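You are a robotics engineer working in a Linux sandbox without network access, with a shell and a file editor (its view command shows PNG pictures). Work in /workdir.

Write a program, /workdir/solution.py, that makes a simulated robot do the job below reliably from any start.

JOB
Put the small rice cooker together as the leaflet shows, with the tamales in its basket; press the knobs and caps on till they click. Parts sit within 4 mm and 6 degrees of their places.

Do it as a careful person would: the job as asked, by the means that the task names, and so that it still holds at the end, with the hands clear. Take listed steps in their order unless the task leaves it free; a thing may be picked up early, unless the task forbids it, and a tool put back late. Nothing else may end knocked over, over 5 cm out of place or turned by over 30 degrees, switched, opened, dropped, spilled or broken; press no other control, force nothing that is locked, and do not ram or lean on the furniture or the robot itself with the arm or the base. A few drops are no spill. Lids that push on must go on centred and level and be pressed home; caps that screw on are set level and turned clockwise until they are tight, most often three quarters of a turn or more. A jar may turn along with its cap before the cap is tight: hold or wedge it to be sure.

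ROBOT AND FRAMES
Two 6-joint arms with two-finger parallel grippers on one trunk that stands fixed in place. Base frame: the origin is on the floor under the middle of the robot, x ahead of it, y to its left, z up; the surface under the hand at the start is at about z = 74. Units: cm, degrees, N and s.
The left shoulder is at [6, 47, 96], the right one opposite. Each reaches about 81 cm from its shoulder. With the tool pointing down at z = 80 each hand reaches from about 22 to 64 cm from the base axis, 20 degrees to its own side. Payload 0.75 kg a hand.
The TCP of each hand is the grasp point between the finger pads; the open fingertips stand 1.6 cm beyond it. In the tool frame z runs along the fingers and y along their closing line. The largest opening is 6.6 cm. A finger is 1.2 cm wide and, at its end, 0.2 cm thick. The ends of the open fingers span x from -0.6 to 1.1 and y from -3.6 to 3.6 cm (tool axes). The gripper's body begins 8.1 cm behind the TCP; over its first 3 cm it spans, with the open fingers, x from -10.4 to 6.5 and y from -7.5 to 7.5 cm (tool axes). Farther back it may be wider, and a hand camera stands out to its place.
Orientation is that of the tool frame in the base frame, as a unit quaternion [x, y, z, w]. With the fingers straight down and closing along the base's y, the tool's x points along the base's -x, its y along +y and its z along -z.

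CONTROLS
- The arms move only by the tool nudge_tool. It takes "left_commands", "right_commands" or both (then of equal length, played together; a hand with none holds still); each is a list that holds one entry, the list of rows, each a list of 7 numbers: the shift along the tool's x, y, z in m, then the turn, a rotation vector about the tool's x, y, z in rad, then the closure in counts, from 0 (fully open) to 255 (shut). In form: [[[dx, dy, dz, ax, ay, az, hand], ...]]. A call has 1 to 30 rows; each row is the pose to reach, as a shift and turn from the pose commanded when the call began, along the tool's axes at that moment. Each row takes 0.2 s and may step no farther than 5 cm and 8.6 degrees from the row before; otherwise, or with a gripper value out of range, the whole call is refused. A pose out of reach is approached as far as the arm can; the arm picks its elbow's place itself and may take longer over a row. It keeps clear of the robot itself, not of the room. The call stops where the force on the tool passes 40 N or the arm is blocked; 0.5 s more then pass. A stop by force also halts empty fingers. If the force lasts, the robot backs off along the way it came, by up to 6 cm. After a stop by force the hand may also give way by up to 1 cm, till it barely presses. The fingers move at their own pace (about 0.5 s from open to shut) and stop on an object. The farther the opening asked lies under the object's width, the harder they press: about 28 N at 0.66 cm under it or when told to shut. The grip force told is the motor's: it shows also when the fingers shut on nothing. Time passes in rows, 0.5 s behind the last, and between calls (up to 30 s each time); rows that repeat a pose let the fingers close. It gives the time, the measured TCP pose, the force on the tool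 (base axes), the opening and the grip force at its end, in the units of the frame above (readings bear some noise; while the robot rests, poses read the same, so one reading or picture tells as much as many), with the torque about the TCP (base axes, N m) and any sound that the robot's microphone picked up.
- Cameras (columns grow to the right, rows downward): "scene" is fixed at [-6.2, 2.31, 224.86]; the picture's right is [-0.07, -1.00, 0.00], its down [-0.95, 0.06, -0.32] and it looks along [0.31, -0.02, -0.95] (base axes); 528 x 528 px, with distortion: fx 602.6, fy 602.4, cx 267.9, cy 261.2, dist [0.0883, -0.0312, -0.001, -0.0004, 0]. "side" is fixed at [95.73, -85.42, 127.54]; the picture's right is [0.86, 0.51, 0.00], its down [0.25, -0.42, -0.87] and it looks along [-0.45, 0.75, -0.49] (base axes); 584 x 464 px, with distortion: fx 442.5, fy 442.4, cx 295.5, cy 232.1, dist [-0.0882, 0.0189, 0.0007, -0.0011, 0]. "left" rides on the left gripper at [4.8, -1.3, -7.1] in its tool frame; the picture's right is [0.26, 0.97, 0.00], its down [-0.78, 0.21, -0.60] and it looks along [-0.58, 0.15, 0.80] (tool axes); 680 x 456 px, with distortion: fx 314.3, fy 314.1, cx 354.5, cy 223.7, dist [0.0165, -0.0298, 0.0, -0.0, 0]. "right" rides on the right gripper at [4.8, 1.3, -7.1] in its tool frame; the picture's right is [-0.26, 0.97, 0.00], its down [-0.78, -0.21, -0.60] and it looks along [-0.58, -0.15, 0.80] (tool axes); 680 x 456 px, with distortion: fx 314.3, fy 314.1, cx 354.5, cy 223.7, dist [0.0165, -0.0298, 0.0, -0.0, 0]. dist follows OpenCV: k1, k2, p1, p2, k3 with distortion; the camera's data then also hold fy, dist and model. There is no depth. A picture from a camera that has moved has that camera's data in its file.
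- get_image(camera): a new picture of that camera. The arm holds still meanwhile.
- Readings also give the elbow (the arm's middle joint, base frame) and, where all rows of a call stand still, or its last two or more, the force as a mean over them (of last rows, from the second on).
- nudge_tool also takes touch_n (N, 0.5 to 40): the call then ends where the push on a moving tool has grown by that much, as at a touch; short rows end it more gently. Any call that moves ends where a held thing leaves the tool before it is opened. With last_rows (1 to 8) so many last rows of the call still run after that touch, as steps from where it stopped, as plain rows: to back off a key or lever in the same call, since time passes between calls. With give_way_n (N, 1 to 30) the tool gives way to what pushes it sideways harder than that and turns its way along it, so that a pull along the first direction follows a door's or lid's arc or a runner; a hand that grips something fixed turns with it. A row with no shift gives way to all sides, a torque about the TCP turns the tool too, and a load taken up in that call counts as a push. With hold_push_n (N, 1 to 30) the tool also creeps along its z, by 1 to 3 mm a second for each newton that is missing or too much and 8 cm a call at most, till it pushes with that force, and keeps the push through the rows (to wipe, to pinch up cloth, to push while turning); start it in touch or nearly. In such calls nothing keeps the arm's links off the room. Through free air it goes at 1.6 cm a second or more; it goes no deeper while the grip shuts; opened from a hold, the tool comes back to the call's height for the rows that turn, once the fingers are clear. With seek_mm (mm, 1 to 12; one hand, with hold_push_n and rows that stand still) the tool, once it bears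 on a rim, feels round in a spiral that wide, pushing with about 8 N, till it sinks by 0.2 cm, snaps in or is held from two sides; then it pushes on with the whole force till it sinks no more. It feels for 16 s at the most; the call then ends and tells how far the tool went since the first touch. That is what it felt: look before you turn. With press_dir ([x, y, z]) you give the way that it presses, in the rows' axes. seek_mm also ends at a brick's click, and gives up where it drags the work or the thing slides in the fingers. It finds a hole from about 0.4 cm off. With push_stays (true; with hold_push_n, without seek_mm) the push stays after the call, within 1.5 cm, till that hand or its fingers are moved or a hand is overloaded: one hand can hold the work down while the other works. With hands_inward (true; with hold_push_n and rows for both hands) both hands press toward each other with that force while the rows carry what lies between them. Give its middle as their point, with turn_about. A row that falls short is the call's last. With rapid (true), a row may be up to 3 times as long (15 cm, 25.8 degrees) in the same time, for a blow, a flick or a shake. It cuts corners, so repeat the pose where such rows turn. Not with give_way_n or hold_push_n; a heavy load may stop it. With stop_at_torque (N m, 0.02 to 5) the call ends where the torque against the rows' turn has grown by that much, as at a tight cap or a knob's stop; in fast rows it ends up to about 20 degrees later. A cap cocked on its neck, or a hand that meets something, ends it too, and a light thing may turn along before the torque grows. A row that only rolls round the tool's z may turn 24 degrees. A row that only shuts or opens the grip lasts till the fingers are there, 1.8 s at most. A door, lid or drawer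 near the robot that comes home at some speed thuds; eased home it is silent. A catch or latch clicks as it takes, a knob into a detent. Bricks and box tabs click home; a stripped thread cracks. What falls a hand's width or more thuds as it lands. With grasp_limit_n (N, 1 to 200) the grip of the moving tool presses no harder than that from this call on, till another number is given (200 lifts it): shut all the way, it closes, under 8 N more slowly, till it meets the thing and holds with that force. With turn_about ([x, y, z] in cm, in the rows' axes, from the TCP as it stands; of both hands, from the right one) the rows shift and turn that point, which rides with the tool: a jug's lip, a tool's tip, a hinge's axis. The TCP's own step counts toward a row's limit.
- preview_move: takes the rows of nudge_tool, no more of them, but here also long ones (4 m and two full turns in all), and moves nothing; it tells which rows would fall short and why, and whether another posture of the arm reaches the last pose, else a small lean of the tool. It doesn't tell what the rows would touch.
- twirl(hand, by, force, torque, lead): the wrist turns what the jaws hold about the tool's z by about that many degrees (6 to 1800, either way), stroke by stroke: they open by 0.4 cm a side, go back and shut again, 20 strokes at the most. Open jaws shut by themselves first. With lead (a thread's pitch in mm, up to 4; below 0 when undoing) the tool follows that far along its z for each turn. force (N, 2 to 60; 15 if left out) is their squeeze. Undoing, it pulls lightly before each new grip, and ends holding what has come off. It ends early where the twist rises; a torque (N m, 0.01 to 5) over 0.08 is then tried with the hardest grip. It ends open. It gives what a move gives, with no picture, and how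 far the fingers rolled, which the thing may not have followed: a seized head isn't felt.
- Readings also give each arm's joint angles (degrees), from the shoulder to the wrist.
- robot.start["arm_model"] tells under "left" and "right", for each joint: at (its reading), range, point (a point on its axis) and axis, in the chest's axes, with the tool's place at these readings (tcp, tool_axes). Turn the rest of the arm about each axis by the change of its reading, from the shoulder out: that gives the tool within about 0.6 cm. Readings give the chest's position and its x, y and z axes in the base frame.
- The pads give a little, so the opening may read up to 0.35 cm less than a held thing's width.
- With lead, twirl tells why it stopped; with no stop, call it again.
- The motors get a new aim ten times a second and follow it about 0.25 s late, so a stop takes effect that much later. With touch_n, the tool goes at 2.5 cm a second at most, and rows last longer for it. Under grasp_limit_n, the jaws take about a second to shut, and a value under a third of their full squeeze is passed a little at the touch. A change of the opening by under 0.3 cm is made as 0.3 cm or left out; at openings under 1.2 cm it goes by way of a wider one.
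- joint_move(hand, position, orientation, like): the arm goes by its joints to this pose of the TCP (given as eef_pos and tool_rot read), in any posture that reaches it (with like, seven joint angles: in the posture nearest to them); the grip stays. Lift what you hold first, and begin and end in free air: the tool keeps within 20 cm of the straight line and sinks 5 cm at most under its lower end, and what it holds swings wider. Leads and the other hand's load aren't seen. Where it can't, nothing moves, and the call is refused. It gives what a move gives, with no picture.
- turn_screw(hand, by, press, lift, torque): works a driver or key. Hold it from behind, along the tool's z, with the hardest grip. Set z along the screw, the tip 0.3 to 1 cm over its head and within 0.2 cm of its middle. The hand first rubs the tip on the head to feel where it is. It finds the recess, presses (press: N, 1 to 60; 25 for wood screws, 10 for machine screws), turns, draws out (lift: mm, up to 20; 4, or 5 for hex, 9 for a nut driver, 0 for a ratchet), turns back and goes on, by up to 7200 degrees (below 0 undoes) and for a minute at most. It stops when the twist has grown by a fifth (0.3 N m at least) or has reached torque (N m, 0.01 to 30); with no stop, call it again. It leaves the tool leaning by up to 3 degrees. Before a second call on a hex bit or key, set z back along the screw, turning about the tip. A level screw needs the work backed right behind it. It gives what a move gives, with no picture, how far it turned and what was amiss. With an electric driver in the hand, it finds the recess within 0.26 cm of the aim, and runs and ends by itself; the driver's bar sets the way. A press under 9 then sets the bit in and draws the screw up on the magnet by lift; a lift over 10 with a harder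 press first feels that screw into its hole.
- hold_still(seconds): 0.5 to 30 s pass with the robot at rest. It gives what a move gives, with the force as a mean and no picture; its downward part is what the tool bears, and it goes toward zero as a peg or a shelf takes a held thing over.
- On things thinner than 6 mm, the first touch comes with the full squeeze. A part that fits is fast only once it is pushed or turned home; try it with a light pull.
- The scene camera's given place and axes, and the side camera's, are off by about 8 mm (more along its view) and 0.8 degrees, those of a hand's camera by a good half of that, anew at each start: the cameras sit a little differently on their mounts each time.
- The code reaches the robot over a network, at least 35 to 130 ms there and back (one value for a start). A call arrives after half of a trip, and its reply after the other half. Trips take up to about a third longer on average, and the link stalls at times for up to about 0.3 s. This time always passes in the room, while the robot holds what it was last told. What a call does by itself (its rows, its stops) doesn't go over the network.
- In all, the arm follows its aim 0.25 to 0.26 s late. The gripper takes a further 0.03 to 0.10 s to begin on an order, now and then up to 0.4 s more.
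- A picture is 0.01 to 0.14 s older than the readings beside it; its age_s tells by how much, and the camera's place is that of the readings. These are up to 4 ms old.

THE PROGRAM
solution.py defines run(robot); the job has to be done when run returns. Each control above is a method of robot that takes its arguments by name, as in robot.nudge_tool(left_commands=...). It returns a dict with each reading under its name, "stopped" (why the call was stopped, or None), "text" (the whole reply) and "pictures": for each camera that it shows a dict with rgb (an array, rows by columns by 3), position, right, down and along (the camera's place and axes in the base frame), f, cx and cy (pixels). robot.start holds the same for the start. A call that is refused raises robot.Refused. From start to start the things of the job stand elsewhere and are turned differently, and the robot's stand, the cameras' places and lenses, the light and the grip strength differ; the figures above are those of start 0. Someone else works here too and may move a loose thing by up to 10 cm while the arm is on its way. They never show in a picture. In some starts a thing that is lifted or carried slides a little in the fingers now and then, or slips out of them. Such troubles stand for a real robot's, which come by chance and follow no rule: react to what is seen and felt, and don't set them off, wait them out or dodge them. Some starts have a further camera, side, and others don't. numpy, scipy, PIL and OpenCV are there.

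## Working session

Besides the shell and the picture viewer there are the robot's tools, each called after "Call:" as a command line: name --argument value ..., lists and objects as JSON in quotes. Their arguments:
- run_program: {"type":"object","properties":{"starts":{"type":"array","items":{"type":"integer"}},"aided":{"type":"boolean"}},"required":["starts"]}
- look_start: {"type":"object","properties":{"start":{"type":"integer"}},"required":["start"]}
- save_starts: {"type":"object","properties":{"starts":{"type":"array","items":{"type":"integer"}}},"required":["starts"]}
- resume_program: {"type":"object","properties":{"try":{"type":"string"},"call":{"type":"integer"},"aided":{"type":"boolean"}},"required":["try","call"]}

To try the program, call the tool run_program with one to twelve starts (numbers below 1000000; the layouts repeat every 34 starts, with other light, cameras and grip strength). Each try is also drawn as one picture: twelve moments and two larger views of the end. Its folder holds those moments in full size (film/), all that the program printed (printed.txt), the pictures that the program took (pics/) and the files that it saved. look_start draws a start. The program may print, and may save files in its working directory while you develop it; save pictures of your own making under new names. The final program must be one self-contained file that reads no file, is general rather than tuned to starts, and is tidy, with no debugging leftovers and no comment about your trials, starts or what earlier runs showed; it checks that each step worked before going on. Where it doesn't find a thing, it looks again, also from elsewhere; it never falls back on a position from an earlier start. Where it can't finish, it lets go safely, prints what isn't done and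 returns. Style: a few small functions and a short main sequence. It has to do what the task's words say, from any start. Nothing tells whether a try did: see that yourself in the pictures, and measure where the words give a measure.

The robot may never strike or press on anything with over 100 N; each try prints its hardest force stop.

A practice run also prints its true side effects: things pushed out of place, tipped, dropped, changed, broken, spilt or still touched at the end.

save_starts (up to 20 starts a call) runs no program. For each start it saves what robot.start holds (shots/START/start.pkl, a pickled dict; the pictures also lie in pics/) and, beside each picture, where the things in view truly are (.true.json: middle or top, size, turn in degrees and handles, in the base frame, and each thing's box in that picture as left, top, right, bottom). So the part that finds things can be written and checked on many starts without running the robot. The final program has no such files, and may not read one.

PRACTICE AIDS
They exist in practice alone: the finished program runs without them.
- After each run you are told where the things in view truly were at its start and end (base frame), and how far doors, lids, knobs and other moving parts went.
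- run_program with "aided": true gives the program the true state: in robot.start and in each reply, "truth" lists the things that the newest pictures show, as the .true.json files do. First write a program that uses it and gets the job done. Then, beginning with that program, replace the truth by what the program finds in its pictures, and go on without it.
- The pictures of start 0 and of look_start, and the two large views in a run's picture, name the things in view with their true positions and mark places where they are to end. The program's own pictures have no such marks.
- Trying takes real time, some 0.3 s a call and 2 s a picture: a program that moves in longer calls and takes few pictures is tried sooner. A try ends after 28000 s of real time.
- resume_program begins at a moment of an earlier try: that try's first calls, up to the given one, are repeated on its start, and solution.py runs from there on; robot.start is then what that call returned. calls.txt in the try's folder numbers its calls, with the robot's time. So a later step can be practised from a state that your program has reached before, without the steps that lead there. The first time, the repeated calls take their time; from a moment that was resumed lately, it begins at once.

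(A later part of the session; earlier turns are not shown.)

```bash
cd /workdir; cat src/i_job.py
```

```text
# ---------------------------------------------------------------- handling

# A part, the one that bears it, its place on that and its turn against the body; the height over that place
# where it has to find its way in, the height where it is clear of everything, and whether it clicks.
Step = namedtuple("Step", "name base offset yaw entry clear click")
STEPS = (
    Step("timer knob", "body", (-2.6, -12.9, 4.04), 0, 0.78, 0.9, True),
    Step("button cap", "body", (2.6, -12.9, 4.04), 0, 0.78, 0.9, True),
    Step("pot", "body", (0, 0, 3.98), 0, 7.45, 7.6, False),
    Step("basket", "pot", (0, 0, 8.63), 0, 0.6, 0.8, False),
    Step("tamale", "basket", (0, 4.24, 1.2), 0, 0.0, 0.5, False),
    Step("tamale", "basket", (0, -4.24, 1.2), 0, 0.0, 0.5, False),
    Step("tamale", "basket", (0, 0, 1.2), 0, 0.0, 0.5, False),
    Step("inner lid", "basket", (0, 0, 4.28), 0, 0.7, 0.8, False),
    Step("outer lid", "inner lid", (0, 0, 0.2), 0, 2.0, 4.2, False),
    Step("float valve", "outer lid", (-5.5, 0, 1.15), 0, 1.22, 1.3, False),
    Step("vent cap", "outer lid", (5.5, 0, 2.4), 0, 0.9, 1.2, True),
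    Step("lid knob", "inner lid", (0, 0, 4.2), 0, 0.9, 1.0, True),
    Step("paddle holder", "body", (9.3, -8.4, 3.95), 0, 4.45, 4.5, False),
    Step("drip cup", "body", (-9.3, -8.4, 5.22), 0, 3.18, 3.2, False),
    Step("paddle", "paddle holder", (0, 0, 0.45), 47.9, 5.65, 5.8, False),
)
HOVER = 2.4
TURNABLE = ("basket", "outer lid")
WATCHED = (*BIG, "tamale", "paddle")

# Where a part is tried, three times a look, relative to where it is believed to go in.
PECKS = np.vstack([np.zeros((2, 3)), turn(EZ, 137.5 * np.arange(16)) @ EX * np.linspace(0.08, 0.25, 16)[:, None]])


def ideal(step):
    """The part's place in the body's frame."""
    below = next((ideal(other) for other in STEPS if other.name == step.base), np.eye(4))
    return below @ upright(step.offset, step.yaw)


def seat(things, step, trueness=0.0):
    """Where the part belongs: on its base as that now sits or, with more trueness, as that ought to sit."""
    base, body = (next(thing for thing in things if thing.name == name) for name in (step.base, "body"))
    axes = body.pose[:3, :3]
    if step.base in TURNABLE:
        axes = axes @ turn(EZ, wrap(heading((inv(body.pose) @ base.pose)[:3, 0]), KINDS[step.base].period))
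    pose = frame(base.pose[:3, 3], axes) @ upright(step.offset, step.yaw)
    return twisted(pose, twist_between(pose, body.pose @ ideal(step)) * trueness * [1, 1, 0, 0, 0, 1])


def variants(step):
    """The poses, relative to the seat, in which the part may be let go, and how little each is liked."""
    turns = [upright((0, 0, 0), yaw) for yaw in range(0, 360, KINDS[step.name].period or 10)]
    if step.name != "tamale":
        return [(shifted(pose, 0.4 * EZ * (step.name == "pot")), 0.0) for pose in turns]
    return [(frame((0, 0, drop + 0.011 * abs(lean)), turn(EX, lean)) @ pose, abs(lean) / 12 + 2 * drop)
            for pose in turns for lean in range(-21, 22, 7) for drop in (0.05, 0.45)]


def misfit(part, goal):
    """How far the part's middle is aside from and above the goal, how far it tilts and how far it is turned."""
    local, kind = inv(goal) @ part.pose, KINDS[part.name]
    x, y, z = apply(local, kind.height / 2 * EZ)
    yaw = abs(wrap(heading(local[:3, 0]), kind.period)) if kind.period else 0.0
    return np.array([np.hypot(x, y), abs(z - kind.height / 2), angle(local[:3, 2], EZ), yaw])


def fault(things, part):
    """How far the part is off its seat; 1 is as far as is allowed."""
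    if part.step.click or part.parent is None:
        return 0.0 if part.clicked else np.inf
    allowed = np.array([0.4, 0.45, 2.6 if part.name in BIG else 6, 3.6 if part.name in TURNABLE else 6])
    truenesses = (0, 0.85) if part.name in WATCHED and part.name != "paddle" else (0,)
    return max((misfit(part, seat(things, part.step, trueness)) / allowed).max() for trueness in truenesses)


def tool_goal(arm, target, rise=0.0):
    """The tool pose that brings the held part, as it now sits in the fingers, over the target."""
    part, target = arm.held, shifted(target, rise * EZ)
    held = inv(arm.tool.pose) @ part.pose
    if not KINDS[part.name].period:
        target = target @ upright((0, 0, 0), heading((arm.grasp @ held)[:3, 0]))
    return target @ inv(held)


def holding(arm):
    return arm.held is not None and arm.opening > HOLDS[arm.held.name].width / 2


def pick(cell, part, move, lift):
    """Takes the part up, after seeing that it is still where it was."""
    arm, hold = move.arm, HOLDS[part.name]
    cell.withdraw(arm.partner)
    for room in (3.0, 2.0, 1.4, hold.room):
        opening = min(hold.width + max(room, hold.room), WIDEST)
        if gaps(*arm.balls(arm.solve(part.pose @ move.grasp), opening), cell.things, 0) > 0.3:
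            break
    arm.set_fingers(opening)
    cell.travel(arm, arm.solve(part.pose @ move.grasp @ frame(-BACK_OFF * EZ)))
    cell.lost.add(part)
    for _ in range(2):
        view = cell.view(arm)
        share = cell.track([view], part)
        check("pick", cell, part, share, [view])  # DBG
        if share < (FAINT if part.name == "tamale" else FAIR):
            raise Trouble(f"the {part.name} is not where it was")
        cell.refresh([view])
        for _ in range(3):
            if np.linalg.norm(arm.lag(part.pose @ move.grasp)) > 0.22:
                arm.move(part.pose @ move.grasp)
    arm.set_fingers(0, grasp_limit_n=5 if part.name == "tamale" else 200)
    note("grip", arm.opening, arm.reading("finger_force"), arm.lag(part.pose @ move.grasp))  # DBG
    if not -0.55 < arm.opening - hold.width < 0.3 or arm.opening < hold.width / 2:
        arm.set_fingers(opening)
        raise Trouble(f"the fingers missed the {part.name}")
    aside = apply(inv(arm.tool.pose) @ part.pose @ move.grasp, PAD)[1]
    arm.pinch.local, arm.held, arm.grasp, arm.clicked = frame(PAD), part, move.grasp, False
    cell.attach(part, arm.pinch, spread(0.02, 0.1))
    part.local = shifted(part.local, -aside * EY)
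    cell.belief.doubt(arm.pinch, spread(0.1, 1.5 if part.name in WATCHED else 0.7))
    arm.move(shifted(arm.tool.pose, lift * EZ))
    examine(cell, arm, [cell.view(arm)])


def examine(cell, arm, views):
    """Sees how the part sits in the fingers, allowing for more and more of a slide."""
    part, best = arm.held, (-1, None)
    before = cell.belief.save()
    for scale in (1, 4):
        cell.belief.doubt(arm.pinch, scale * spread((0.1, 0.03, 0.1), 1.2 if part.name in BIG else (0.4, 1, 0.4)), 1)
        share = cell.track(views, part) - 0.015 * scale
        best = max(best, (share, cell.belief.save()), key=lambda option: option[0])
        cell.belief.restore(before)
        if share > SURE:
            break
    cell.belief.restore(best[1])
    cell.refresh(views)
    check("held", cell, part, best[0], views)  # DBG
    if best[0] < 0.2 or not holding(arm):
        raise Trouble(f"the {part.name} has slipped")


def watch(cell, arm):
    """Takes a hand to where its camera sees the whole cooker."""
    x, y, _ = cell.named("body")[0].pose[:3, 3]
    cell.travel(arm, spot(arm, x - 13, y * arm.side + 22, 105, -62, 30))
    if arm.opening < WIDEST - 0.3:
        arm.set_fingers(WIDEST)


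def see_cooker(cell, step, views):
    """Sees anew where the body and the step's base are, which may have been pushed a little."""
    body, base = cell.named("body")[0], cell.named(step.base)[0]
    cell.belief.doubt(body, spread((0.05, 0.05, 0.01), (0.02, 0.02, 0.15)), 1)
    shares = {body: cell.track(views, body)}
    if base is not body:
        cell.belief.doubt(base, spread((0.06, 0.06, 0.005), (0.02, 0.02, 1.5 * (step.base in TURNABLE))), 1)
        shares[base] = cell.track(views, base)
    note("cooker", *np.round(list(shares.values()), 2))  # DBG
    for thing, share in shares.items():
        in_sight = max(view.support(thing, cell.things)[1] for view in views) > 60
        if share < FAIR and (in_sight or max(shares.values()) < FAIR):
            cell.lost |= {body, thing}
            raise Trouble(f"the {thing.name} is not where it was")


def look_over(cell, step, eyes):
    """Sees how the first of the hands holds its part over the cooker."""
    views = [cell.view(eye) for eye in eyes]
    see_cooker(cell, step, views)
    examine(cell, eyes[0], views)
    check("over", cell, eyes[0].held, 0, views, step)  # DBG


def peck(arm, goal, entry):
    """Comes down lightly on the entry, from just above. Tells whether the part has gone in."""
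    def height():
        return arm.lag(goal)[2]

    arm.move(shifted(goal, (entry + 0.3) * EZ), 0.3)
    free = arm.reading("contact_force")[2]
    for _ in range(3):
        arm.move(shifted(goal, (entry - 0.6) * EZ), 0.2)
        note("peck", arm.lag(goal), "of", entry, "F", free, arm.reading("contact_force"))  # DBG
        if height() < entry - 0.3 or arm.reading("contact_force")[2] > free + 3:
            break
    return height() < entry - 0.3


def press_home(arm, goal):
    """Pushes harder and harder, as long as the part is well in, till it clicks."""
    for force in (8, 15, 21, 27):
        if not arm.clicked and arm.lag(goal)[2] < (0.6 if force == 8 else 0.4):
            arm.push(force)
            note("push", force, arm.lag(goal), arm.reading("contact_force"))  # DBG
    arm.push(0)
    return arm.clicked


def insert(cell, step, arm, variant, eyes):
    """Lines the held part up from above, always ending on the way down, and tries round till it goes in."""
    def goal(rise=0.0):
        return tool_goal(arm, seat(cell.things, step, 0.5 * (step.name == "tamale")) @ variant, rise)

    entry, refusals = step.entry - variant[2, 3], 0
    for offsets in PECKS.reshape(-1, 3, 3):
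        for rise in (step.clear + 1.2, max(entry, 0) + 0.9):
            look_over(cell, step, eyes)
            arm.move(goal(rise), 0.3)
        for offset in offsets:
            if entry <= 0 or peck(arm, shifted(goal(), offset), entry):
                for _ in range(3):
                    if arm.lag(goal())[2] > 0.2 and not arm.clicked:
                        arm.move(goal(), 0.3)
                check("down", cell, arm.held, 0, [], step)  # DBG
                if press_home(arm, goal()) if step.click else arm.lag(goal())[2] < 0.45:
                    return
                refusals += 1
                break
            arm.move(goal(entry + 1.0), 0.3)
        arm.move(goal(step.clear + HOVER))
        if refusals > 1:
            break
    raise Trouble(f"the {step.name} does not go in")


def settle(cell, step, arm, variant, eyes):
    """Shifts the held part within the play of its seat till it is seen to sit well."""
    for allowed in (0.13, 0.16, 0.2, 0.25, np.inf):
        look_over(cell, step, eyes)
        target = seat(cell.things, step, 0.6 * (step.name != "paddle")) @ variant
        if np.all(misfit(arm.held, target) < allowed * np.array([1, 2.2, 15, 11])):
            break
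        for rise in (0.4, 0.0):
            arm.move(tool_goal(arm, target, rise), 0.2)


def inspect(cell, part, eyes):
    """Sees how a part that was let go has come to sit, and how its loose neighbours do."""
    views = [cell.view(eye) for eye in eyes]
    see_cooker(cell, part.step, views)
    for thing in [part] + [other for other in cell.named(part.name) if other is not part and other.parent]:
        cell.belief.doubt(thing, spread((0.1, 0.1, 0.01), (0.1, 0.1, 1.5 * (KINDS[part.name].period > 0))), 1)
        share = cell.track(views, thing)
        _, above, tilt, _ = misfit(thing, seat(cell.things, thing.step))
        check("placed", cell, thing, share, views, thing.step)  # DBG
        if share < FAIR and thing is part and not part.clicked:
            raise Trouble(f"the {part.name} is not to be seen in its place")
        if above < 0.25 and tilt < (1.6 if part.name in BIG else 3) and part.name != "paddle":
            cell.belief.level(thing, part.step.offset[2])
    cell.refresh(views)
    cell.lost.discard(part)
    check("final", cell, part, fault(cell.things, part), [], part.step)  # DBG


def place(cell, step, arm, variant, engaged):
    """Puts the held part in its seat unless it is engaged there, lets go of it and looks how it has come to sit."""
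    part, eyes = arm.held, [arm, arm.partner] if step.name in WATCHED else [arm]
    if not engaged:
        cell.travel(arm, arm.solve(tool_goal(arm, seat(cell.things, step) @ variant, step.clear + HOVER)))
    for eye in eyes[1:]:
        watch(cell, eye)
    if not engaged:
        insert(cell, step, arm, variant, eyes)
    if step.name in WATCHED:
        settle(cell, step, arm, variant, eyes)
    goal = seat(cell.things, step)
    x, y, _ = (inv(goal) @ part.pose)[:3, 3] * (step.name in WATCHED)
    part.parent, part.local = None, goal @ upright((x, y, 0), heading((inv(goal) @ part.pose)[:3, 0]))
    cell.attach(part, cell.named(step.base)[0], spread((0.15, 0.15, 0.2), 2) if not step.click else spread(0.05, 0.5))
    part.clicked, part.placings = step.click, part.placings + 1
    let_go(arm)
    if step.name in BIG:
        watch(cell, arm)
    inspect(cell, part, eyes)


def let_go(arm):
    hold, arm.held = HOLDS[arm.held.name], None
    arm.set_fingers(hold.width + hold.room)
    arm.move(arm.tool.pose @ frame(-BACK_OFF * EZ))


def set_down(cell, arm, target):
    """Puts the held part on the table."""
    part = arm.held
    cell.travel(arm, arm.solve(tool_goal(arm, target, HOVER)))
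    with contextlib.suppress(Trouble):
        examine(cell, arm, [cell.view(arm)])
    arm.move(tool_goal(arm, target, 0.8))
    with contextlib.suppress(Trouble):
        for _ in range(3):
            if arm.lag(tool_goal(arm, target))[2] > 0.15:
                arm.move(tool_goal(arm, target, -0.1), 0.2)
    cell.put(part, target)
    let_go(arm)


def free_hand(cell, arm):
    """Puts down what the hand holds and takes it out from among the things."""
    arm.set_fingers(0 if arm.held else max(arm.opening, 1))
    if holding(arm):
        part, grasp = arm.held, np.array([arm.grasp, inv(arm.held.pose) @ arm.tool.pose])
        rest = min(cell.rests(part), key=lambda rest: grasp_costs(
            arm, part.name, rest, grasp, HOVER, cell.others(part)).clip(0, 50).sum())
        if cell.clearance(arm, arm.q[None])[0] < 0.5:
            arm.move(shifted(arm.tool.pose, 3 * EZ))
        set_down(cell, arm, rest)
    elif arm.held:
        part = arm.held
        below = part.step and misfit(part, seat(cell.things, part.step))[0] < 2
        part.parent, part.local = None, seat(cell.things, part.step) if below else upright((*part.pose[:2, 3], TABLE))
        cell.attach(part, cell.named(part.step.base)[0] if below else None, spread(0.3, 3))
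        let_go(arm)
    elif cell.clearance(arm, arm.q[None])[0] < 1.5:
        arm.move(arm.tool.pose @ frame(-BACK_OFF * EZ))


def recover(cell):
    """After trouble: frees the hands and finds what was lost sight of, on the cooker or on the table."""
    for arm in cell.arms:
        free_hand(cell, arm)
    for thing in sorted(cell.lost, key=lambda thing: (thing.name != "body", thing.name)):
        if not ((thing.parent or thing.name == "body") and thing in cell.things and see_again(cell, thing)):
            cell.search(thing)


def see_again(cell, thing):
    """Looks from both sides for the body, or a part on it, near where it is believed to be."""
    for arm in cell.arms:
        watch(cell, arm)
    views = [cell.view(arm) for arm in cell.arms]
    cell.refresh(views)
    cell.belief.doubt(thing, spread(0.7, 4), 1)
    share = cell.track(views, thing)
    check("inspect", cell, thing, share, views)  # DBG
    if share > (FAIR if thing.parent else SURE):
        cell.lost.discard(thing)
    return thing not in cell.lost


# ---------------------------------------------------------------- what to do next

# A part and its move, how far to lift it first, and whether it is engaged in its seat already.
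Errand = namedtuple("Errand", "part move lift engaged")
AWKWARD = 9.0


def lift_of(part):
    return part.step.clear + 1 if part.parent else 4.5 if part.name == "paddle" else 2.0


def loose_parts(cell):
    return [thing for thing in cell.things if thing.parent is None and thing.name not in ("body", *FIXTURES)]


def awkwardness(pose):
    """How badly the body stands for the arms; up to 1 will do."""
    x, y, yaw = pose[..., 0, 3], np.abs(pose[..., 1, 3]), wrap(heading(pose[..., :3, 0]) + 90)
    return np.max([(np.hypot(x - 6, 47 - y) - 57) / 9.5, (48 - x) / 12, y / 14, np.abs(yaw) / 97], 0)


def strands(cell, pose):
    """Whether the finished cooker, in this pose, would keep the arms from a part that they could take up else."""
    cooker = [Thing("body", pose)] + [Thing(step.name, pose @ ideal(step)) for step in STEPS if step.name in BIG]
    near = [part for part in loose_parts(cell) if np.linalg.norm(part.pose[:3, 3] - pose[:3, 3]) < 24]
    return any(np.min(first_costs(cell.arms, part, lift_of(part), cooker)) > 4
               > np.min(first_costs(cell.arms, part, lift_of(part), [])) for part in near)


def bring_round(cell):
    """An errand that stands the empty body better, if it is too far, faces away or shuts a part off; else None."""
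    body = cell.named("body")[0]
    now, others = awkwardness(body.pose), cell.others(body)
    if body.placings > 4 or any(thing.parent for thing in others) or now < 1 and not strands(cell, body.pose):
        return None
    places = table_grid(2, body.pose[:2, 3] - 10, body.pose[:2, 3] + 11).reshape(-1, 1, 3) - 0.2 * EZ
    poses = upright(places, heading(body.pose[:3, 0]) + np.arange(0, 360, 15)).reshape(-1, 4, 4)
    poses = poses[awkwardness(poses) < max(now - 0.2, 0.92)]
    room, mat = room_for("body", poses, others), cell.on_mat(apply(poses, body.shape.boxes[0][:3] * np.array([1, 1.35, 0])))
    mat |= cell.on_mat(apply(poses, turn(EZ, ROUND) @ EX * 8)).any(1)
    costs = awkwardness(poses) + 0.3 * mat - 0.1 * room + 0.01 * np.linalg.norm(poses[:, :3, 3] - body.pose[:3, 3], axis=1)
    first = first_costs(cell.arms, body, 2.0, others)
    for i in sorted(np.flatnonzero(room > 1.2), key=costs.item):
        move = best_move(cell.arms, "body", grasps("body")[0], first, [(shifted(poses[i], 0.2 * mat[i] * EZ), 0)], HOVER, others)
        if move.cost < 3 and (awkwardness(poses[i]) > 1 or not strands(cell, poses[i])):
            body.placings += 1
            return Errand(body, move._replace(final=False), 2.0, False)
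    body.placings = np.inf


def onward(cell, step, part, things, rests):
    """The next errand for a part on its way to its seat."""
    goal = seat(cell.things, step)
    engaged = bool(part.parent) and part.name in WATCHED and np.all(misfit(part, goal) < (1, 0.3, 8, 20))
    lift = 0.2 if engaged else lift_of(part)
    targets = [(goal @ pose, cost) for pose, cost in variants(step)
               if not engaged or angle((goal @ pose)[:3, 0], part.pose[:3, 0]) < 25]
    move = plan(cell.arms, part, lift, targets, 0.5 if engaged else step.clear + HOVER, things, [] if engaged else rests)
    return Errand(part, move, lift, engaged)


def make_room(cell, step, errand):
    """An errand that takes a loose thing out of the way of this one, if that helps; else this one."""
    part, places = errand.part, np.array([errand.part.pose[:3, 3], seat(cell.things, step)[:3, 3]])
    near = sorted((thing.shape.distance(apply(inv(thing.pose), places)).min(), i, thing)
                  for i, thing in enumerate(loose_parts(cell)) if thing is not part)
    for *_, blocker in near[:4]:
        things = [thing for thing in cell.others(part) if thing is not blocker]
        freed = onward(cell, step, part, things, cell.rests(part)[:60])
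        if freed.move.cost < min(AWKWARD, errand.move.cost - 2):
            arm, grasp = freed.move.arm, freed.move.grasp[None]
            targets = [(rest, 0.003 * i) for i, rest in enumerate(cell.rests(blocker, blocker.pose[:2, 3])) if sum(
                grasp_costs(arm, part.name, pose, grasp, rise, [Thing(blocker.name, rest, shape=blocker.shape)])[0]
                for pose, rise in ((part.pose, freed.lift), (freed.move.target, HOVER))) < freed.move.cost + 0.2]
            first = first_costs(cell.arms, blocker, lift_of(blocker), cell.others(blocker))
            move = best_move(cell.arms, blocker.name, grasps(blocker.name)[0], first, targets, HOVER, cell.others(blocker))
            if move.cost < AWKWARD:
                return Errand(blocker, move._replace(final=False), lift_of(blocker), False)
    return errand


def next_errand(cell, step):
    """What to take up next, and where to put it, to get on with the step."""
    parts = [part for part in cell.things if part.step is step] or [part for part in cell.named(step.name) if not part.step]
    for name, found in (("body", cell.named("body")), (step.name, parts)):
        if not found:
            cell.lost = {Thing(name, upright((50, 0, TABLE)))}
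            raise Trouble(f"the {name} has not been seen yet")
    if errand := bring_round(cell):
        return errand
    errands = [onward(cell, step, part, cell.others(part), []) for part in parts]
    errand = min(errands, key=lambda errand: errand.move.cost)
    if errand.move.cost > 5 - 2 * (step.name != "tamale") and not errand.engaged:
        errands = [onward(cell, step, part, cell.others(part), cell.rests(part)) for part in parts]
        errand = min(errands, key=lambda errand: errand.move.cost)
    errand = make_room(cell, step, errand) if errand.move.cost > AWKWARD and not errand.engaged else errand
    if errand.move.arm is None:
        cell.lost.add(errand.part)
        errand.part.placings += 2
        raise Trouble(f"no arm can take the {step.name} to its place")
    return errand


def advance(cell, step):
    """Runs one errand toward getting the step done."""
    part, move, lift, engaged = next_errand(cell, step)
    part.step, variant = step if move.final else part.step, inv(seat(cell.things, step)) @ move.target
    note("plan", part.name, move.arm.name, round(move.cost, 2), move.final or (move.target[:2, 3].round(), heading(move.target[:3, 0]).round()), "engaged" * int(engaged), "tilt", angle(move.grasp[:3, 2], -EZ).round(), "lean", angle(variant[:3, 2], EZ).round(), variant[2, 3].round(1), move.grasp[0, 3].round(1))  # DBG
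    part.failures.append(move)
    pick(cell, part, move, lift)
    if move.final:
        place(cell, step, move.arm, variant, engaged)
    else:
        set_down(cell, move.arm, move.target)
    part.failures.pop()
    if part.name == "body":
        cell.lost.add(part)
        recover(cell)


def pending(cell, strict=False):
    """The steps that are not done. A part that is nearly right is corrected a few times, unless it is covered."""
    done = {part.step: part for part in cell.things if part.step and part.parent}
    top = max((i for i, step in enumerate(STEPS) if step in done and step.name in (*BIG, "lid knob")), default=0)

    def allowed(i, part):
        return 1 if strict else np.inf if i < top else 0.62 + 0.1 * part.placings if part.placings < 5 else 2.5

    return [step for i, step in enumerate(STEPS)
            if step not in done or done[step] in cell.lost or fault(cell.things, done[step]) > allowed(i, done[step])]


def assemble(cell):
    """Works through the steps, with as many errands and fresh attempts as each takes."""
    attempts, troubled = Counter(), False
    while steps := pending(cell):
        attempts[steps[0]] += 1
        if attempts[steps[0]] > 18:
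            raise Trouble(f"the {steps[0].name} could not be put in its place")
        try:
            recover(cell) if troubled else advance(cell, steps[0])
            troubled = False
            checkpoint(cell)  # DBG
        except Trouble as trouble:
            note("TROUBLE", trouble)  # DBG
            troubled = True
```

```bash
cd /workdir; cat src/a_geometry.py src/b_shapes.py src/c_vision.py
```

```text
"""Assembles the small rice cooker. Units are cm, degrees and N; poses are 4 x 4 matrices."""
import contextlib
import functools
import itertools
from collections import Counter, namedtuple

import cv2
import numpy as np
from scipy.spatial import cKDTree
from scipy.spatial.transform import Rotation

# ---------------------------------------------------------------- geometry

EX, EY, EZ = np.eye(3)
TABLE = 74.0


class Trouble(Exception):
    """A step did not work out."""


def unit(v):
    return v / np.maximum(np.linalg.norm(v, axis=-1, keepdims=True), 1e-9)


def frame(position=(0, 0, 0), rotation=np.eye(3)):
    pose = np.zeros(np.broadcast_shapes(np.shape(position)[:-1], np.shape(rotation)[:-2]) + (4, 4))
    pose[..., :3, :3], pose[..., :3, 3], pose[..., 3, 3] = rotation, position, 1
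    return pose


def inv(pose):
    return np.linalg.inv(pose)


def apply(pose, points):
    """The points in the pose's parent frame; a stack of poses gives a stack of results."""
    origin = pose[:3, 3] if pose.ndim == 2 else pose[..., None, :3, 3]
    return np.asarray(points, float) @ np.swapaxes(pose[..., :3, :3], -1, -2) + origin


def turn(axis, degrees):
    """Rotation matrices about a unit axis."""
    a = np.radians(degrees)[..., None, None]
    cross = np.cross(np.eye(3), axis)
    return np.eye(3) + np.sin(a) * cross + (1 - np.cos(a)) * (cross @ cross)


def upright(position, yaw=0.0):
    return frame(position, turn(EZ, yaw))


def angle(a, b):
    return np.degrees(np.arccos(np.clip(np.sum(unit(a) * unit(b), -1), -1, 1)))


def heading(v):
    return np.degrees(np.arctan2(v[..., 1], v[..., 0]))


def wrap(degrees, period=360):
    return (degrees + period / 2) % period - period / 2


def shifted(pose, by):
    return frame(pose[..., :3, 3] + by, pose[..., :3, :3])


def twisted(pose, twist):
    """The pose after a shift and a turn (rad) about its own origin, both in its parent's axes."""
    return frame(pose[:3, 3] + twist[:3], Rotation.from_rotvec(twist[3:]).as_matrix() @ pose[:3, :3])


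def twist_between(a, b):
    return np.r_[b[:3, 3] - a[:3, 3], Rotation.from_matrix(b[:3, :3] @ a[:3, :3].T).as_rotvec()]


def spread(position, degrees):
    """Standard deviations of a twist, from numbers or triples."""
    return np.r_[np.broadcast_to(position, 3), np.radians(np.broadcast_to(degrees, 3))]
# ---------------------------------------------------------------- shapes

class Shape:
    """A union of tubes and boxes, with samples along the edges that a camera can see."""

    def __init__(self):
        self.tubes, self.boxes, self.edges = [], [], np.zeros((0, 12))

    def edge(self, points, tangents, normals, rounding, swing=45, crease=0.5):
        """Edge samples: the surface normal swings by +-swing about `normals`, round `points`."""
        columns = np.broadcast_arrays(points, tangents, normals, [rounding, np.radians(swing), crease])
        self.edges = np.vstack([self.edges, np.hstack(columns)])
        return self

    def line(self, a, b, count, normal, rounding=0.0, swing=0, crease=1):
        return self.edge(np.linspace(a, b, count + 2)[1:-1], unit(np.subtract(b, a)), normal, rounding, swing, crease)

    def rim(self, radius, z, out, up, rounding=0.08, at=(0, 0), crease=0.5):
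        radial = turn(EZ, np.arange(0, 360, 12 if radius < 3 else 4)) @ EX
        points = radial * (radius - out * rounding) + [*at, z - up * rounding]
        return self.edge(points, np.cross(EZ, radial), unit(out * radial + up * EZ), rounding,
                         45 if out and up else 90, crease)

    def tube(self, radius, z0, z1, bore=0, at=(0, 0), rounding=0.08, rims=True):
        self.tubes.append((*at, z0, z1, radius, bore, 0.06 + 0.3 * rounding))
        self.line((*at, z0), (*at, z1), int(np.clip(3 * (z1 - z0), 1, 14)), EX, radius, 180, 0)
        if rims:
            self.rim(radius, z0, 1, -1, rounding, at).rim(radius, z1, 1, 1, rounding, at)
        if rims and bore:
            self.rim(bore, z1, -1, 1, rounding, at)
        return self

    def box(self, centre, half, rounding):
        self.boxes.append((*centre, *half, 0.06 + 0.45 * rounding))
        core = np.array(half) - rounding
        for i, along in enumerate(np.eye(3)):
            u, v = np.roll(along, 1), np.roll(along, 2)
            for side in (u + v, u - v, v - u, -u - v):
                self.line(centre + (side - along) * core, centre + (side + along) * core, min(int(4 * half[i]) + 1, 14),
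                          unit(side), rounding, 45, 0.3 * (rounding < 0.5))
        return self

    def outline(self, eye):
        """Points, tangents, outward normals and weights of the edges that face the eye."""
        p, t, m = self.edges[:, :3], self.edges[:, 3:6], self.edges[:, 6:9]
        rounding, swing, crease = self.edges[:, 9:].T
        sight = eye - p
        sight -= np.sum(sight * t, 1)[:, None] * t
        sine = np.minimum(rounding / (np.linalg.norm(sight, axis=1) + 1e-6), 1)[:, None]
        sight = unit(sight)
        aside = np.sqrt(1 - sine ** 2) * np.cross(t, sight)
        normals = np.array([sine * sight + aside, sine * sight - aside, m])
        weight = 1.0 * (np.sum(normals * m, 2) >= np.cos(swing))
        weight[2] = crease * (np.sum(sight * m, 1) > np.sin(swing))
        k, i = np.nonzero(weight)
        return p[i] + rounding[i, None] * normals[k, i], t[i], normals[k, i], weight[k, i]

    def hides(self, points, eye):
        """Which of the points this shape hides from the eye."""
        ray = eye - points
        ray[np.abs(ray) < 1e-9] = 1e-9
        hidden = np.zeros(len(points), bool)
        for x, y, z0, z1, radius, bore, slack in self.tubes:
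            span = np.sort((np.array([[z0 + slack], [z1 - slack]]) - points[:, 2]) / ray[:, 2], 0).clip(0, 1)
            start, way = points[:, :2] - (x, y), ray[:, :2]
            nearest = np.clip(-np.sum(start * way, 1) / np.sum(way * way, 1), *span)
            r = np.linalg.norm(start + np.array([nearest, *span])[..., None] * way, axis=2)
            hidden |= (span[1] > span[0]) & (r[0] < radius - slack) & (r[1:].max(0) > bore + slack * (bore > 0))
        for box in np.array(self.boxes):
            half = box[3:6] - box[6]
            span = np.sort([(box[:3] - half - points) / ray, (box[:3] + half - points) / ray], 0)
            hidden |= span[0].max(1).clip(0) < span[1].min(1).clip(None, 1)
        return hidden

    def hulls(self):
        """The corner points of each convex piece."""
        ring, corners = turn(EZ, np.arange(0, 360, 20)) @ EX, np.array(list(itertools.product((-1, 1), repeat=3)))
        return ([np.vstack([ring * radius + [x, y, z] for z in (z0, z1)]) for x, y, z0, z1, radius, *_ in self.tubes]
                + [box[:3] + corners * box[3:6] for box in np.array(self.boxes)])

    def corners(self):
        return np.vstack(self.hulls())

    def distance(self, points):
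        """Signed distance of the points from the shape; narrow bores count as filled."""
        best = np.full(len(points), np.inf)
        gaps = [np.abs(points - box[:3]) - box[3:6] for box in np.array(self.boxes)]
        for x, y, z0, z1, radius, bore, _ in self.tubes:
            r = np.hypot(points[:, 0] - x, points[:, 1] - y)
            across = np.maximum(r - radius, bore - r) if bore > 3 else r - radius
            gaps.append(np.c_[across, np.maximum(z0 - points[:, 2], points[:, 2] - z1)])
        for gap in gaps:
            best = np.minimum(best, np.linalg.norm(gap.clip(0), axis=1) + gap.max(1).clip(None, 0))
        return best


def body_shape():
    """Origin under the axis; x to the right as seen from the console, y to the back."""
    shape = Shape().tube(9.2, 1.7, 11.5, 7.85, rims=False).tube(8.87, 0, 3.3, rims=False)
    shape.rim(9.19, 11.53, 1, 1, 0.02, crease=0.2).rim(7.86, 11.5, -1, 1, 0.05, crease=0).rim(7.85, 11.35, 1, 1, 0.01)
    shape.rim(9.2, 1.7, 1, -1, 0.3).rim(8.87, 0, 1, -1, 0.05).box((0, -10.5, 2.02), (5.0, 4.5, 2.02), 0.6)
    for x in (-2.6, 2.6):
        shape.tube(0.4, 4.0, 4.9, at=(x, -12.9), rounding=0.05)
    return shape.tube(2.37, 7.25, 8.4, 1.87, (-9.3, -8.4), 0.06).tube(2.06, 7.25, 8.4, 1.57, (9.3, -8.4), 0.06)


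def pot_shape():
    shape = Shape().tube(7.55, 0, 9.4, 7.3, rims=False).rim(7.5, 0.05, 1, -1, 0.3).rim(7.44, 9.44, 0, 1, 0.1)
    shape.tubes.append((0, 0, 0, 0.3, 7.5, 0, 0.08))
    return shape


def basket_shape():
    shape = Shape().tube(8.38, 0.82, 5.0, 8.12, rims=False).tube(8.2, 0.6, 1.2, rims=False)
    for y, half in ((2.12, 4.95), (-2.12, 4.95), (6.36, 3.5), (-6.36, 3.5)):
        shape.box((0, y, 1.435), (half, 0.18, 0.235), 0.02)
    return shape.rim(8.38, 0.83, 1, -1).rim(8.245, 5.0, 0, 1, 0.125).rim(8.1, 1.22, -1, 1, 0.01)


def outer_lid_shape():
    shape = Shape().tube(8.94, 0.03, 2.4, rounding=0.15).tube(1.7, 2.4, 4.0, 0.9)
    return shape.tube(1.0, 2.4, 3.6, 0.57, (5.5, 0)).rim(0.5, 2.4, -1, 1, 0.02, (-5.5, 0), 1)


def tamale_shape():
    shape = Shape().box((0, 0, 1.14), (4.0, 1.39, 1.14), 0.74)
    for corner in np.array(list(itertools.product((-1, 1), repeat=3))):
        tangents = turn(unit(corner), np.arange(0, 180, 15)) @ unit(np.cross(corner, EZ))
        shape.edge(corner * [3.26, 0.65, 0.4] + 1.14 * EZ, tangents, unit(corner), 0.74, 40, 0)
    return shape


def paddle_shape():
    shape = Shape().tube(0.9, 0, 10.2)
    shape.boxes += [(0, 0, 13.3, 2.4, 0.3, 1.9, 0.15), (0, 0, 13.3, 1.3, 0.3, 3.55, 0.15)]
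    radial = turn(EY, np.arange(-150, 151, 7.5)) @ EZ
    outward = unit(radial / [2.6, 1, 3.7])
    for face in (EY, -EY):
        shape.edge(radial * [2.55, 0, 3.65] + 13.3 * EZ + 0.25 * face, np.cross(EY, outward), unit(outward + face), 0.05)
    return shape


def leaflet_shape():
    """The sheet, with the room that its stand takes behind it."""
    shape, corners = Shape(), np.array([(0, -21.1, 0), (0, 21.1, 0), (0, 21.1, 30), (0, -21.1, 30)])
    shape.boxes.append((7, 0, 15, 7, 22.3, 15, 0.15))
    for a, b in zip(corners, np.roll(corners, 1, 0)):
        shape.line(a, b, 30, unit(a + b - 30 * EZ), 0.01, 90, 0)
    return shape


def finger_edges(opening):
    """The sharp edges of both fingers in the tool frame."""
    shape, tip, heel = Shape(), (0.88, 0, 1.64), (-0.12, 0, 1.64)
    for side in (1, -1):
        for a, b, count in ((tip, heel, 6), (heel, (-2.12, 0.55, -4), 20), ((0.88, 0.2, 1.64), (1.72, 1.97, -2.5), 20)):
            a, b = (np.add(p, opening / 2 * EY) * [1, side, 1] for p in (a, b))
            shape.line(a, b, count, unit([4.8, 0, -7.1] - a))
    return shape


def finger_hulls(opening):
    """Corner points of the convex pieces of both fingers in the tool frame."""
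    blade = [(x, y, 1.64) for x in (-0.12, 0.88) for y in (0, 0.2)]
    blade += [(1.95, 0.5, -3.6), (1.9, 2.35, -3.3), (-2.55, 0.65, -5.2), (-2.55, 2.5, -5.2)]
    knuckle = [(x, y, z) for y in (0.55, 2.5) for x, z in ((1.9, -3.4), (2.4, -4.2), (2.45, -5), (1.9, -5.6), (-2.5, -5.2))]
    return [np.add(piece, opening / 2 * EY) * [1, side, 1] for side in (1, -1) for piece in (blade, knuckle)]


SHAPES = {
    "body": body_shape(), "pot": pot_shape(), "basket": basket_shape(), "outer lid": outer_lid_shape(),
    "inner lid": Shape().tube(8.42, 0.77, 0.98, rounding=0.05).tube(0.8, 1.0, 4.2).tube(0.53, 4.2, 5.2),
    "drip cup": Shape().tube(2.29, 3.18, 4.8, 1.65).tube(1.68, 0, 3.18),
    "paddle holder": Shape().tube(1.99, 4.45, 6.1, 1.13).tube(1.42, 0, 4.45),
    "float valve": Shape().tube(0.79, 1.22, 2.7).tube(0.4, 0, 1.22, rounding=0.04),
    "lid knob": Shape().tube(1.9, 0, 1.79).rim(1.05, 2.2, 1, 1, 0.02),
    "vent cap": Shape().tube(1.45, 0, 1.7, rounding=0.12),
    "timer knob": Shape().tube(1.35, 0, 1.8, rounding=0.12),
    "button cap": Shape().tube(1.05, 0, 1.6, rounding=0.12),
    "tamale": tamale_shape(), "paddle": paddle_shape(), "leaflet": leaflet_shape(),
    "paddle socket": Shape().tube(1.5, 0, 3.45, 0.92), "valve socket": Shape().tube(1.02, 0, 1.0, 0.45),
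}
# ---------------------------------------------------------------- pictures

GAMMA = 2.2
WOOD = (188, 154, 114)
BLUER = np.float32([-0.15, -0.32, 0.94])


def table_grid(cell, low=(22, -68), high=(84, 68)):
    x, y = np.meshgrid(np.arange(low[0], high[0], cell), np.arange(low[1], high[1], cell))
    return np.dstack([x, y, np.full_like(x, TABLE + 0.2, float)])


def sample(image, pixels):
    flat = np.float32(pixels).reshape(len(pixels), -1, 2)
    values = cv2.remap(image, flat, None, cv2.INTER_LINEAR, borderMode=cv2.BORDER_REPLICATE)
    return values.reshape(pixels.shape[:-1] + image.shape[2:])


def slopes(rgb):
    """Fine and coarse slopes in linear light, yellow against blue stressed, with gains that even out dark and bright."""
    layers = []
    for blur, boost in ((0.7, 40), (2.5, 100)):
        tone = cv2.GaussianBlur(np.float32(rgb / 255) ** GAMMA, (0, 0), blur)
        level = cv2.blur(tone.mean(2), (3, 3)) ** (1 / GAMMA) + 0.02
        gain = boost / (level + 0.2) / (GAMMA * level ** (GAMMA - 1))
        tone += 2 * (tone @ BLUER)[..., None] * BLUER
        layers.append([cv2.Sobel(tone, cv2.CV_32F, *order, scale=1 / 8) for order in ((1, 0), (0, 1))] + [gain])
    return layers


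def camera_pose(picture):
    axes = np.array([picture["right"], picture["down"], picture["along"]], float).T
    return frame(picture["position"], Rotation.from_matrix(axes).as_matrix())


class View:
    """One picture, with the camera that took it."""

    def __init__(self, picture, camera):
        self.rgb, self.camera, self.pose = picture["rgb"], camera, camera.pose
        self.focal = np.array([picture["f"], picture.get("fy", picture["f"])])
        self.centre = np.array([picture["cx"], picture["cy"]])
        self.dist = np.array(picture.get("dist", np.zeros(5)), float)
        self.free = np.ones(self.rgb.shape[:2], np.uint8)
        self.layers = slopes(self.rgb)

    def without(self, hulls, margin):
        """The picture's free part less the convex hulls of these point sets."""
        covered = np.zeros_like(self.free)
        for points in hulls:
            if np.all((points - self.pose[:3, 3]) @ self.pose[:3, 2] > -1):
                cv2.fillConvexPoly(covered, cv2.convexHull(np.int32(self.project(points).clip(-3000, 3000))), 1)
        return self.free * (1 - cv2.dilate(covered, np.ones((2 * margin + 1,) * 2, np.uint8)))

    def cover(self, centres, radii):
        """Takes the balls out of the picture's free part."""
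        offsets = centres - self.pose[:3, 3]
        depth, distance = offsets @ self.pose[:3, 2], np.linalg.norm(offsets, axis=1)
        ahead = depth > 0.5 * distance
        sizes = (self.focal[0] * radii * distance)[ahead] / depth[ahead] ** 2 + 3
        for pixel, size in zip(self.project(centres[ahead]), sizes):
            cv2.circle(self.free, np.int32(pixel), int(size), 0, -1)

    def fineness(self, thing):
        """How much wider than usual the thing's edges scatter in this picture, because it is near."""
        nearest = np.linalg.norm(apply(thing.pose, thing.shape.corners) - self.pose[:3, 3], axis=1).min()
        return float(np.clip(self.focal[0] / nearest / 22, 1, 2))

    def colours(self):
        """Lightness, redness and blueness of each pixel, as log ratios to those of the wooden table."""
        pixels = self.project(table_grid(1.5).reshape(-1, 3))
        seen = np.float32(sample(self.rgb, np.vstack([pixels[self.shows(pixels)], self.centre])))
        seen = seen[(seen[:, 2] < 0.78 * seen[:, 0]) & (seen[:, 0] > seen[:, 1]) & (seen[:, 0] > 60)]
        log = np.log((self.rgb + np.float32(8)) / (np.median(np.vstack([seen, WOOD]), 0) + 8))
        return np.float32(np.dstack([log.mean(2), log[..., 0] - log[..., 1], log[..., 2] - log[..., 1]]))

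    def project(self, points):
        local = (points - self.pose[:3, 3]) @ self.pose[:3, :3]
        xy = local[..., :2] / np.maximum(local[..., 2:], 0.05)
        x, y = xy[..., :1], xy[..., 1:]
        k1, k2, p1, p2, k3 = self.dist
        r2 = np.minimum(x * x + y * y, 2.2)
        xy = xy * (1 + r2 * (k1 + r2 * (k2 + r2 * k3)) + 2 * p1 * y + 2 * p2 * x) + r2 * [p2, p1]
        return xy * self.focal + self.centre

    def shows(self, pixels):
        size = np.array(self.free.shape[::-1])
        cell = np.clip(pixels, 0, size - 1).astype(int)
        return np.all((pixels > 2) & (pixels < size - 3), -1) & (self.free[cell[..., 1], cell[..., 0]] > 0)

    def edginess(self, pixels, normals, coarse=False):
        """Strength (0..1) of an edge across the normals at pixels (samples, places, 2), and the raw slope."""
        gx, gy, gain = (sample(layer, pixels) for layer in self.layers[int(coarse)])
        nx, ny = normals[:, None, :1], normals[:, None, 1:]
        across = np.linalg.norm(gx * nx + gy * ny, axis=2)
        excess = ((across - 1.5 * np.linalg.norm(gy * nx - gx * ny, axis=2)) * gain - 0.15).clip(0)
        return excess / (excess + 1.2), across

    def outline(self, thing, others):
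        """Points, pixels, outward pixel normals and weights of the thing's visible edges."""
        eye, pose = self.pose[:3, 3], thing.pose
        points, tangents, normals, weight = thing.shape.outline(apply(inv(pose), eye))
        points, ahead, outward = (apply(pose, points + 0.02 * d) for d in (0, tangents, normals))
        pixels = self.project(points)
        keep = self.shows(pixels)
        for other in [thing] + [other for other in others if other is not thing]:
            if keep.any():
                local = inv(other.pose)
                keep[keep] = ~other.shape.hides(apply(local, points[keep]), apply(local, eye))
        points, pixels = points[keep], pixels[keep]
        across = unit(self.project(ahead[keep]) - pixels)[:, ::-1] * [1, -1]
        across *= np.where(np.sum(across * (self.project(outward[keep]) - pixels), 1) < 0, -1, 1)[:, None]
        return points, pixels, across, weight[keep]

    def peaks(self, pixels, normals, reach):
        """Offsets and strengths of the picture's edges along each normal."""
        steps = np.arange(-np.ceil(reach) - 1, np.ceil(reach) + 2)
        strength, slope = self.edginess(pixels[:, None] + steps[:, None] * normals[:, None], normals)
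        before, here, after = slope[:, :-2], slope[:, 1:-1], slope[:, 2:]
        peak = (here > before) & (here >= after)
        offsets = steps[1:-1] + peak * 0.5 * (after - before) / np.maximum(2 * here - before - after, 1e-6)
        return offsets, strength[:, 1:-1] * peak

    def support(self, thing, others, reach=1.5):
        """The share of the thing's visible outline that lies on edges, and how much outline there is."""
        _, pixels, normals, weight = self.outline(thing, others)
        if len(pixels) < 4:
            return 0.0, 0.0
        reach *= self.fineness(thing)
        offsets, strength = self.peaks(pixels, normals, reach)
        return weight @ (strength * (np.abs(offsets) < reach)).max(1) / weight.sum(), weight.sum()

    def best_shift(self, pixels, normals, weight, reach):
        """The shift in pixels that lays an outline best on the picture's edges."""
        pick = np.linspace(0, len(pixels) - 1, min(len(pixels), 200)).astype(int)
        steps = np.linspace(-reach, reach, 51)
        shifts = np.stack(np.meshgrid(steps, steps), -1).reshape(-1, 2)
        places = pixels[pick, None] + shifts
        strength = np.where(self.shows(places), self.edginess(places, normals[pick], reach > 25)[0], 0.15)
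        score = cv2.GaussianBlur((weight[pick] @ strength).reshape(51, 51), (0, 0), 1.0).ravel()
        return shifts[np.argmax(score * (1 - 0.15 * np.sum(shifts ** 2, 1) / reach ** 2))]
```

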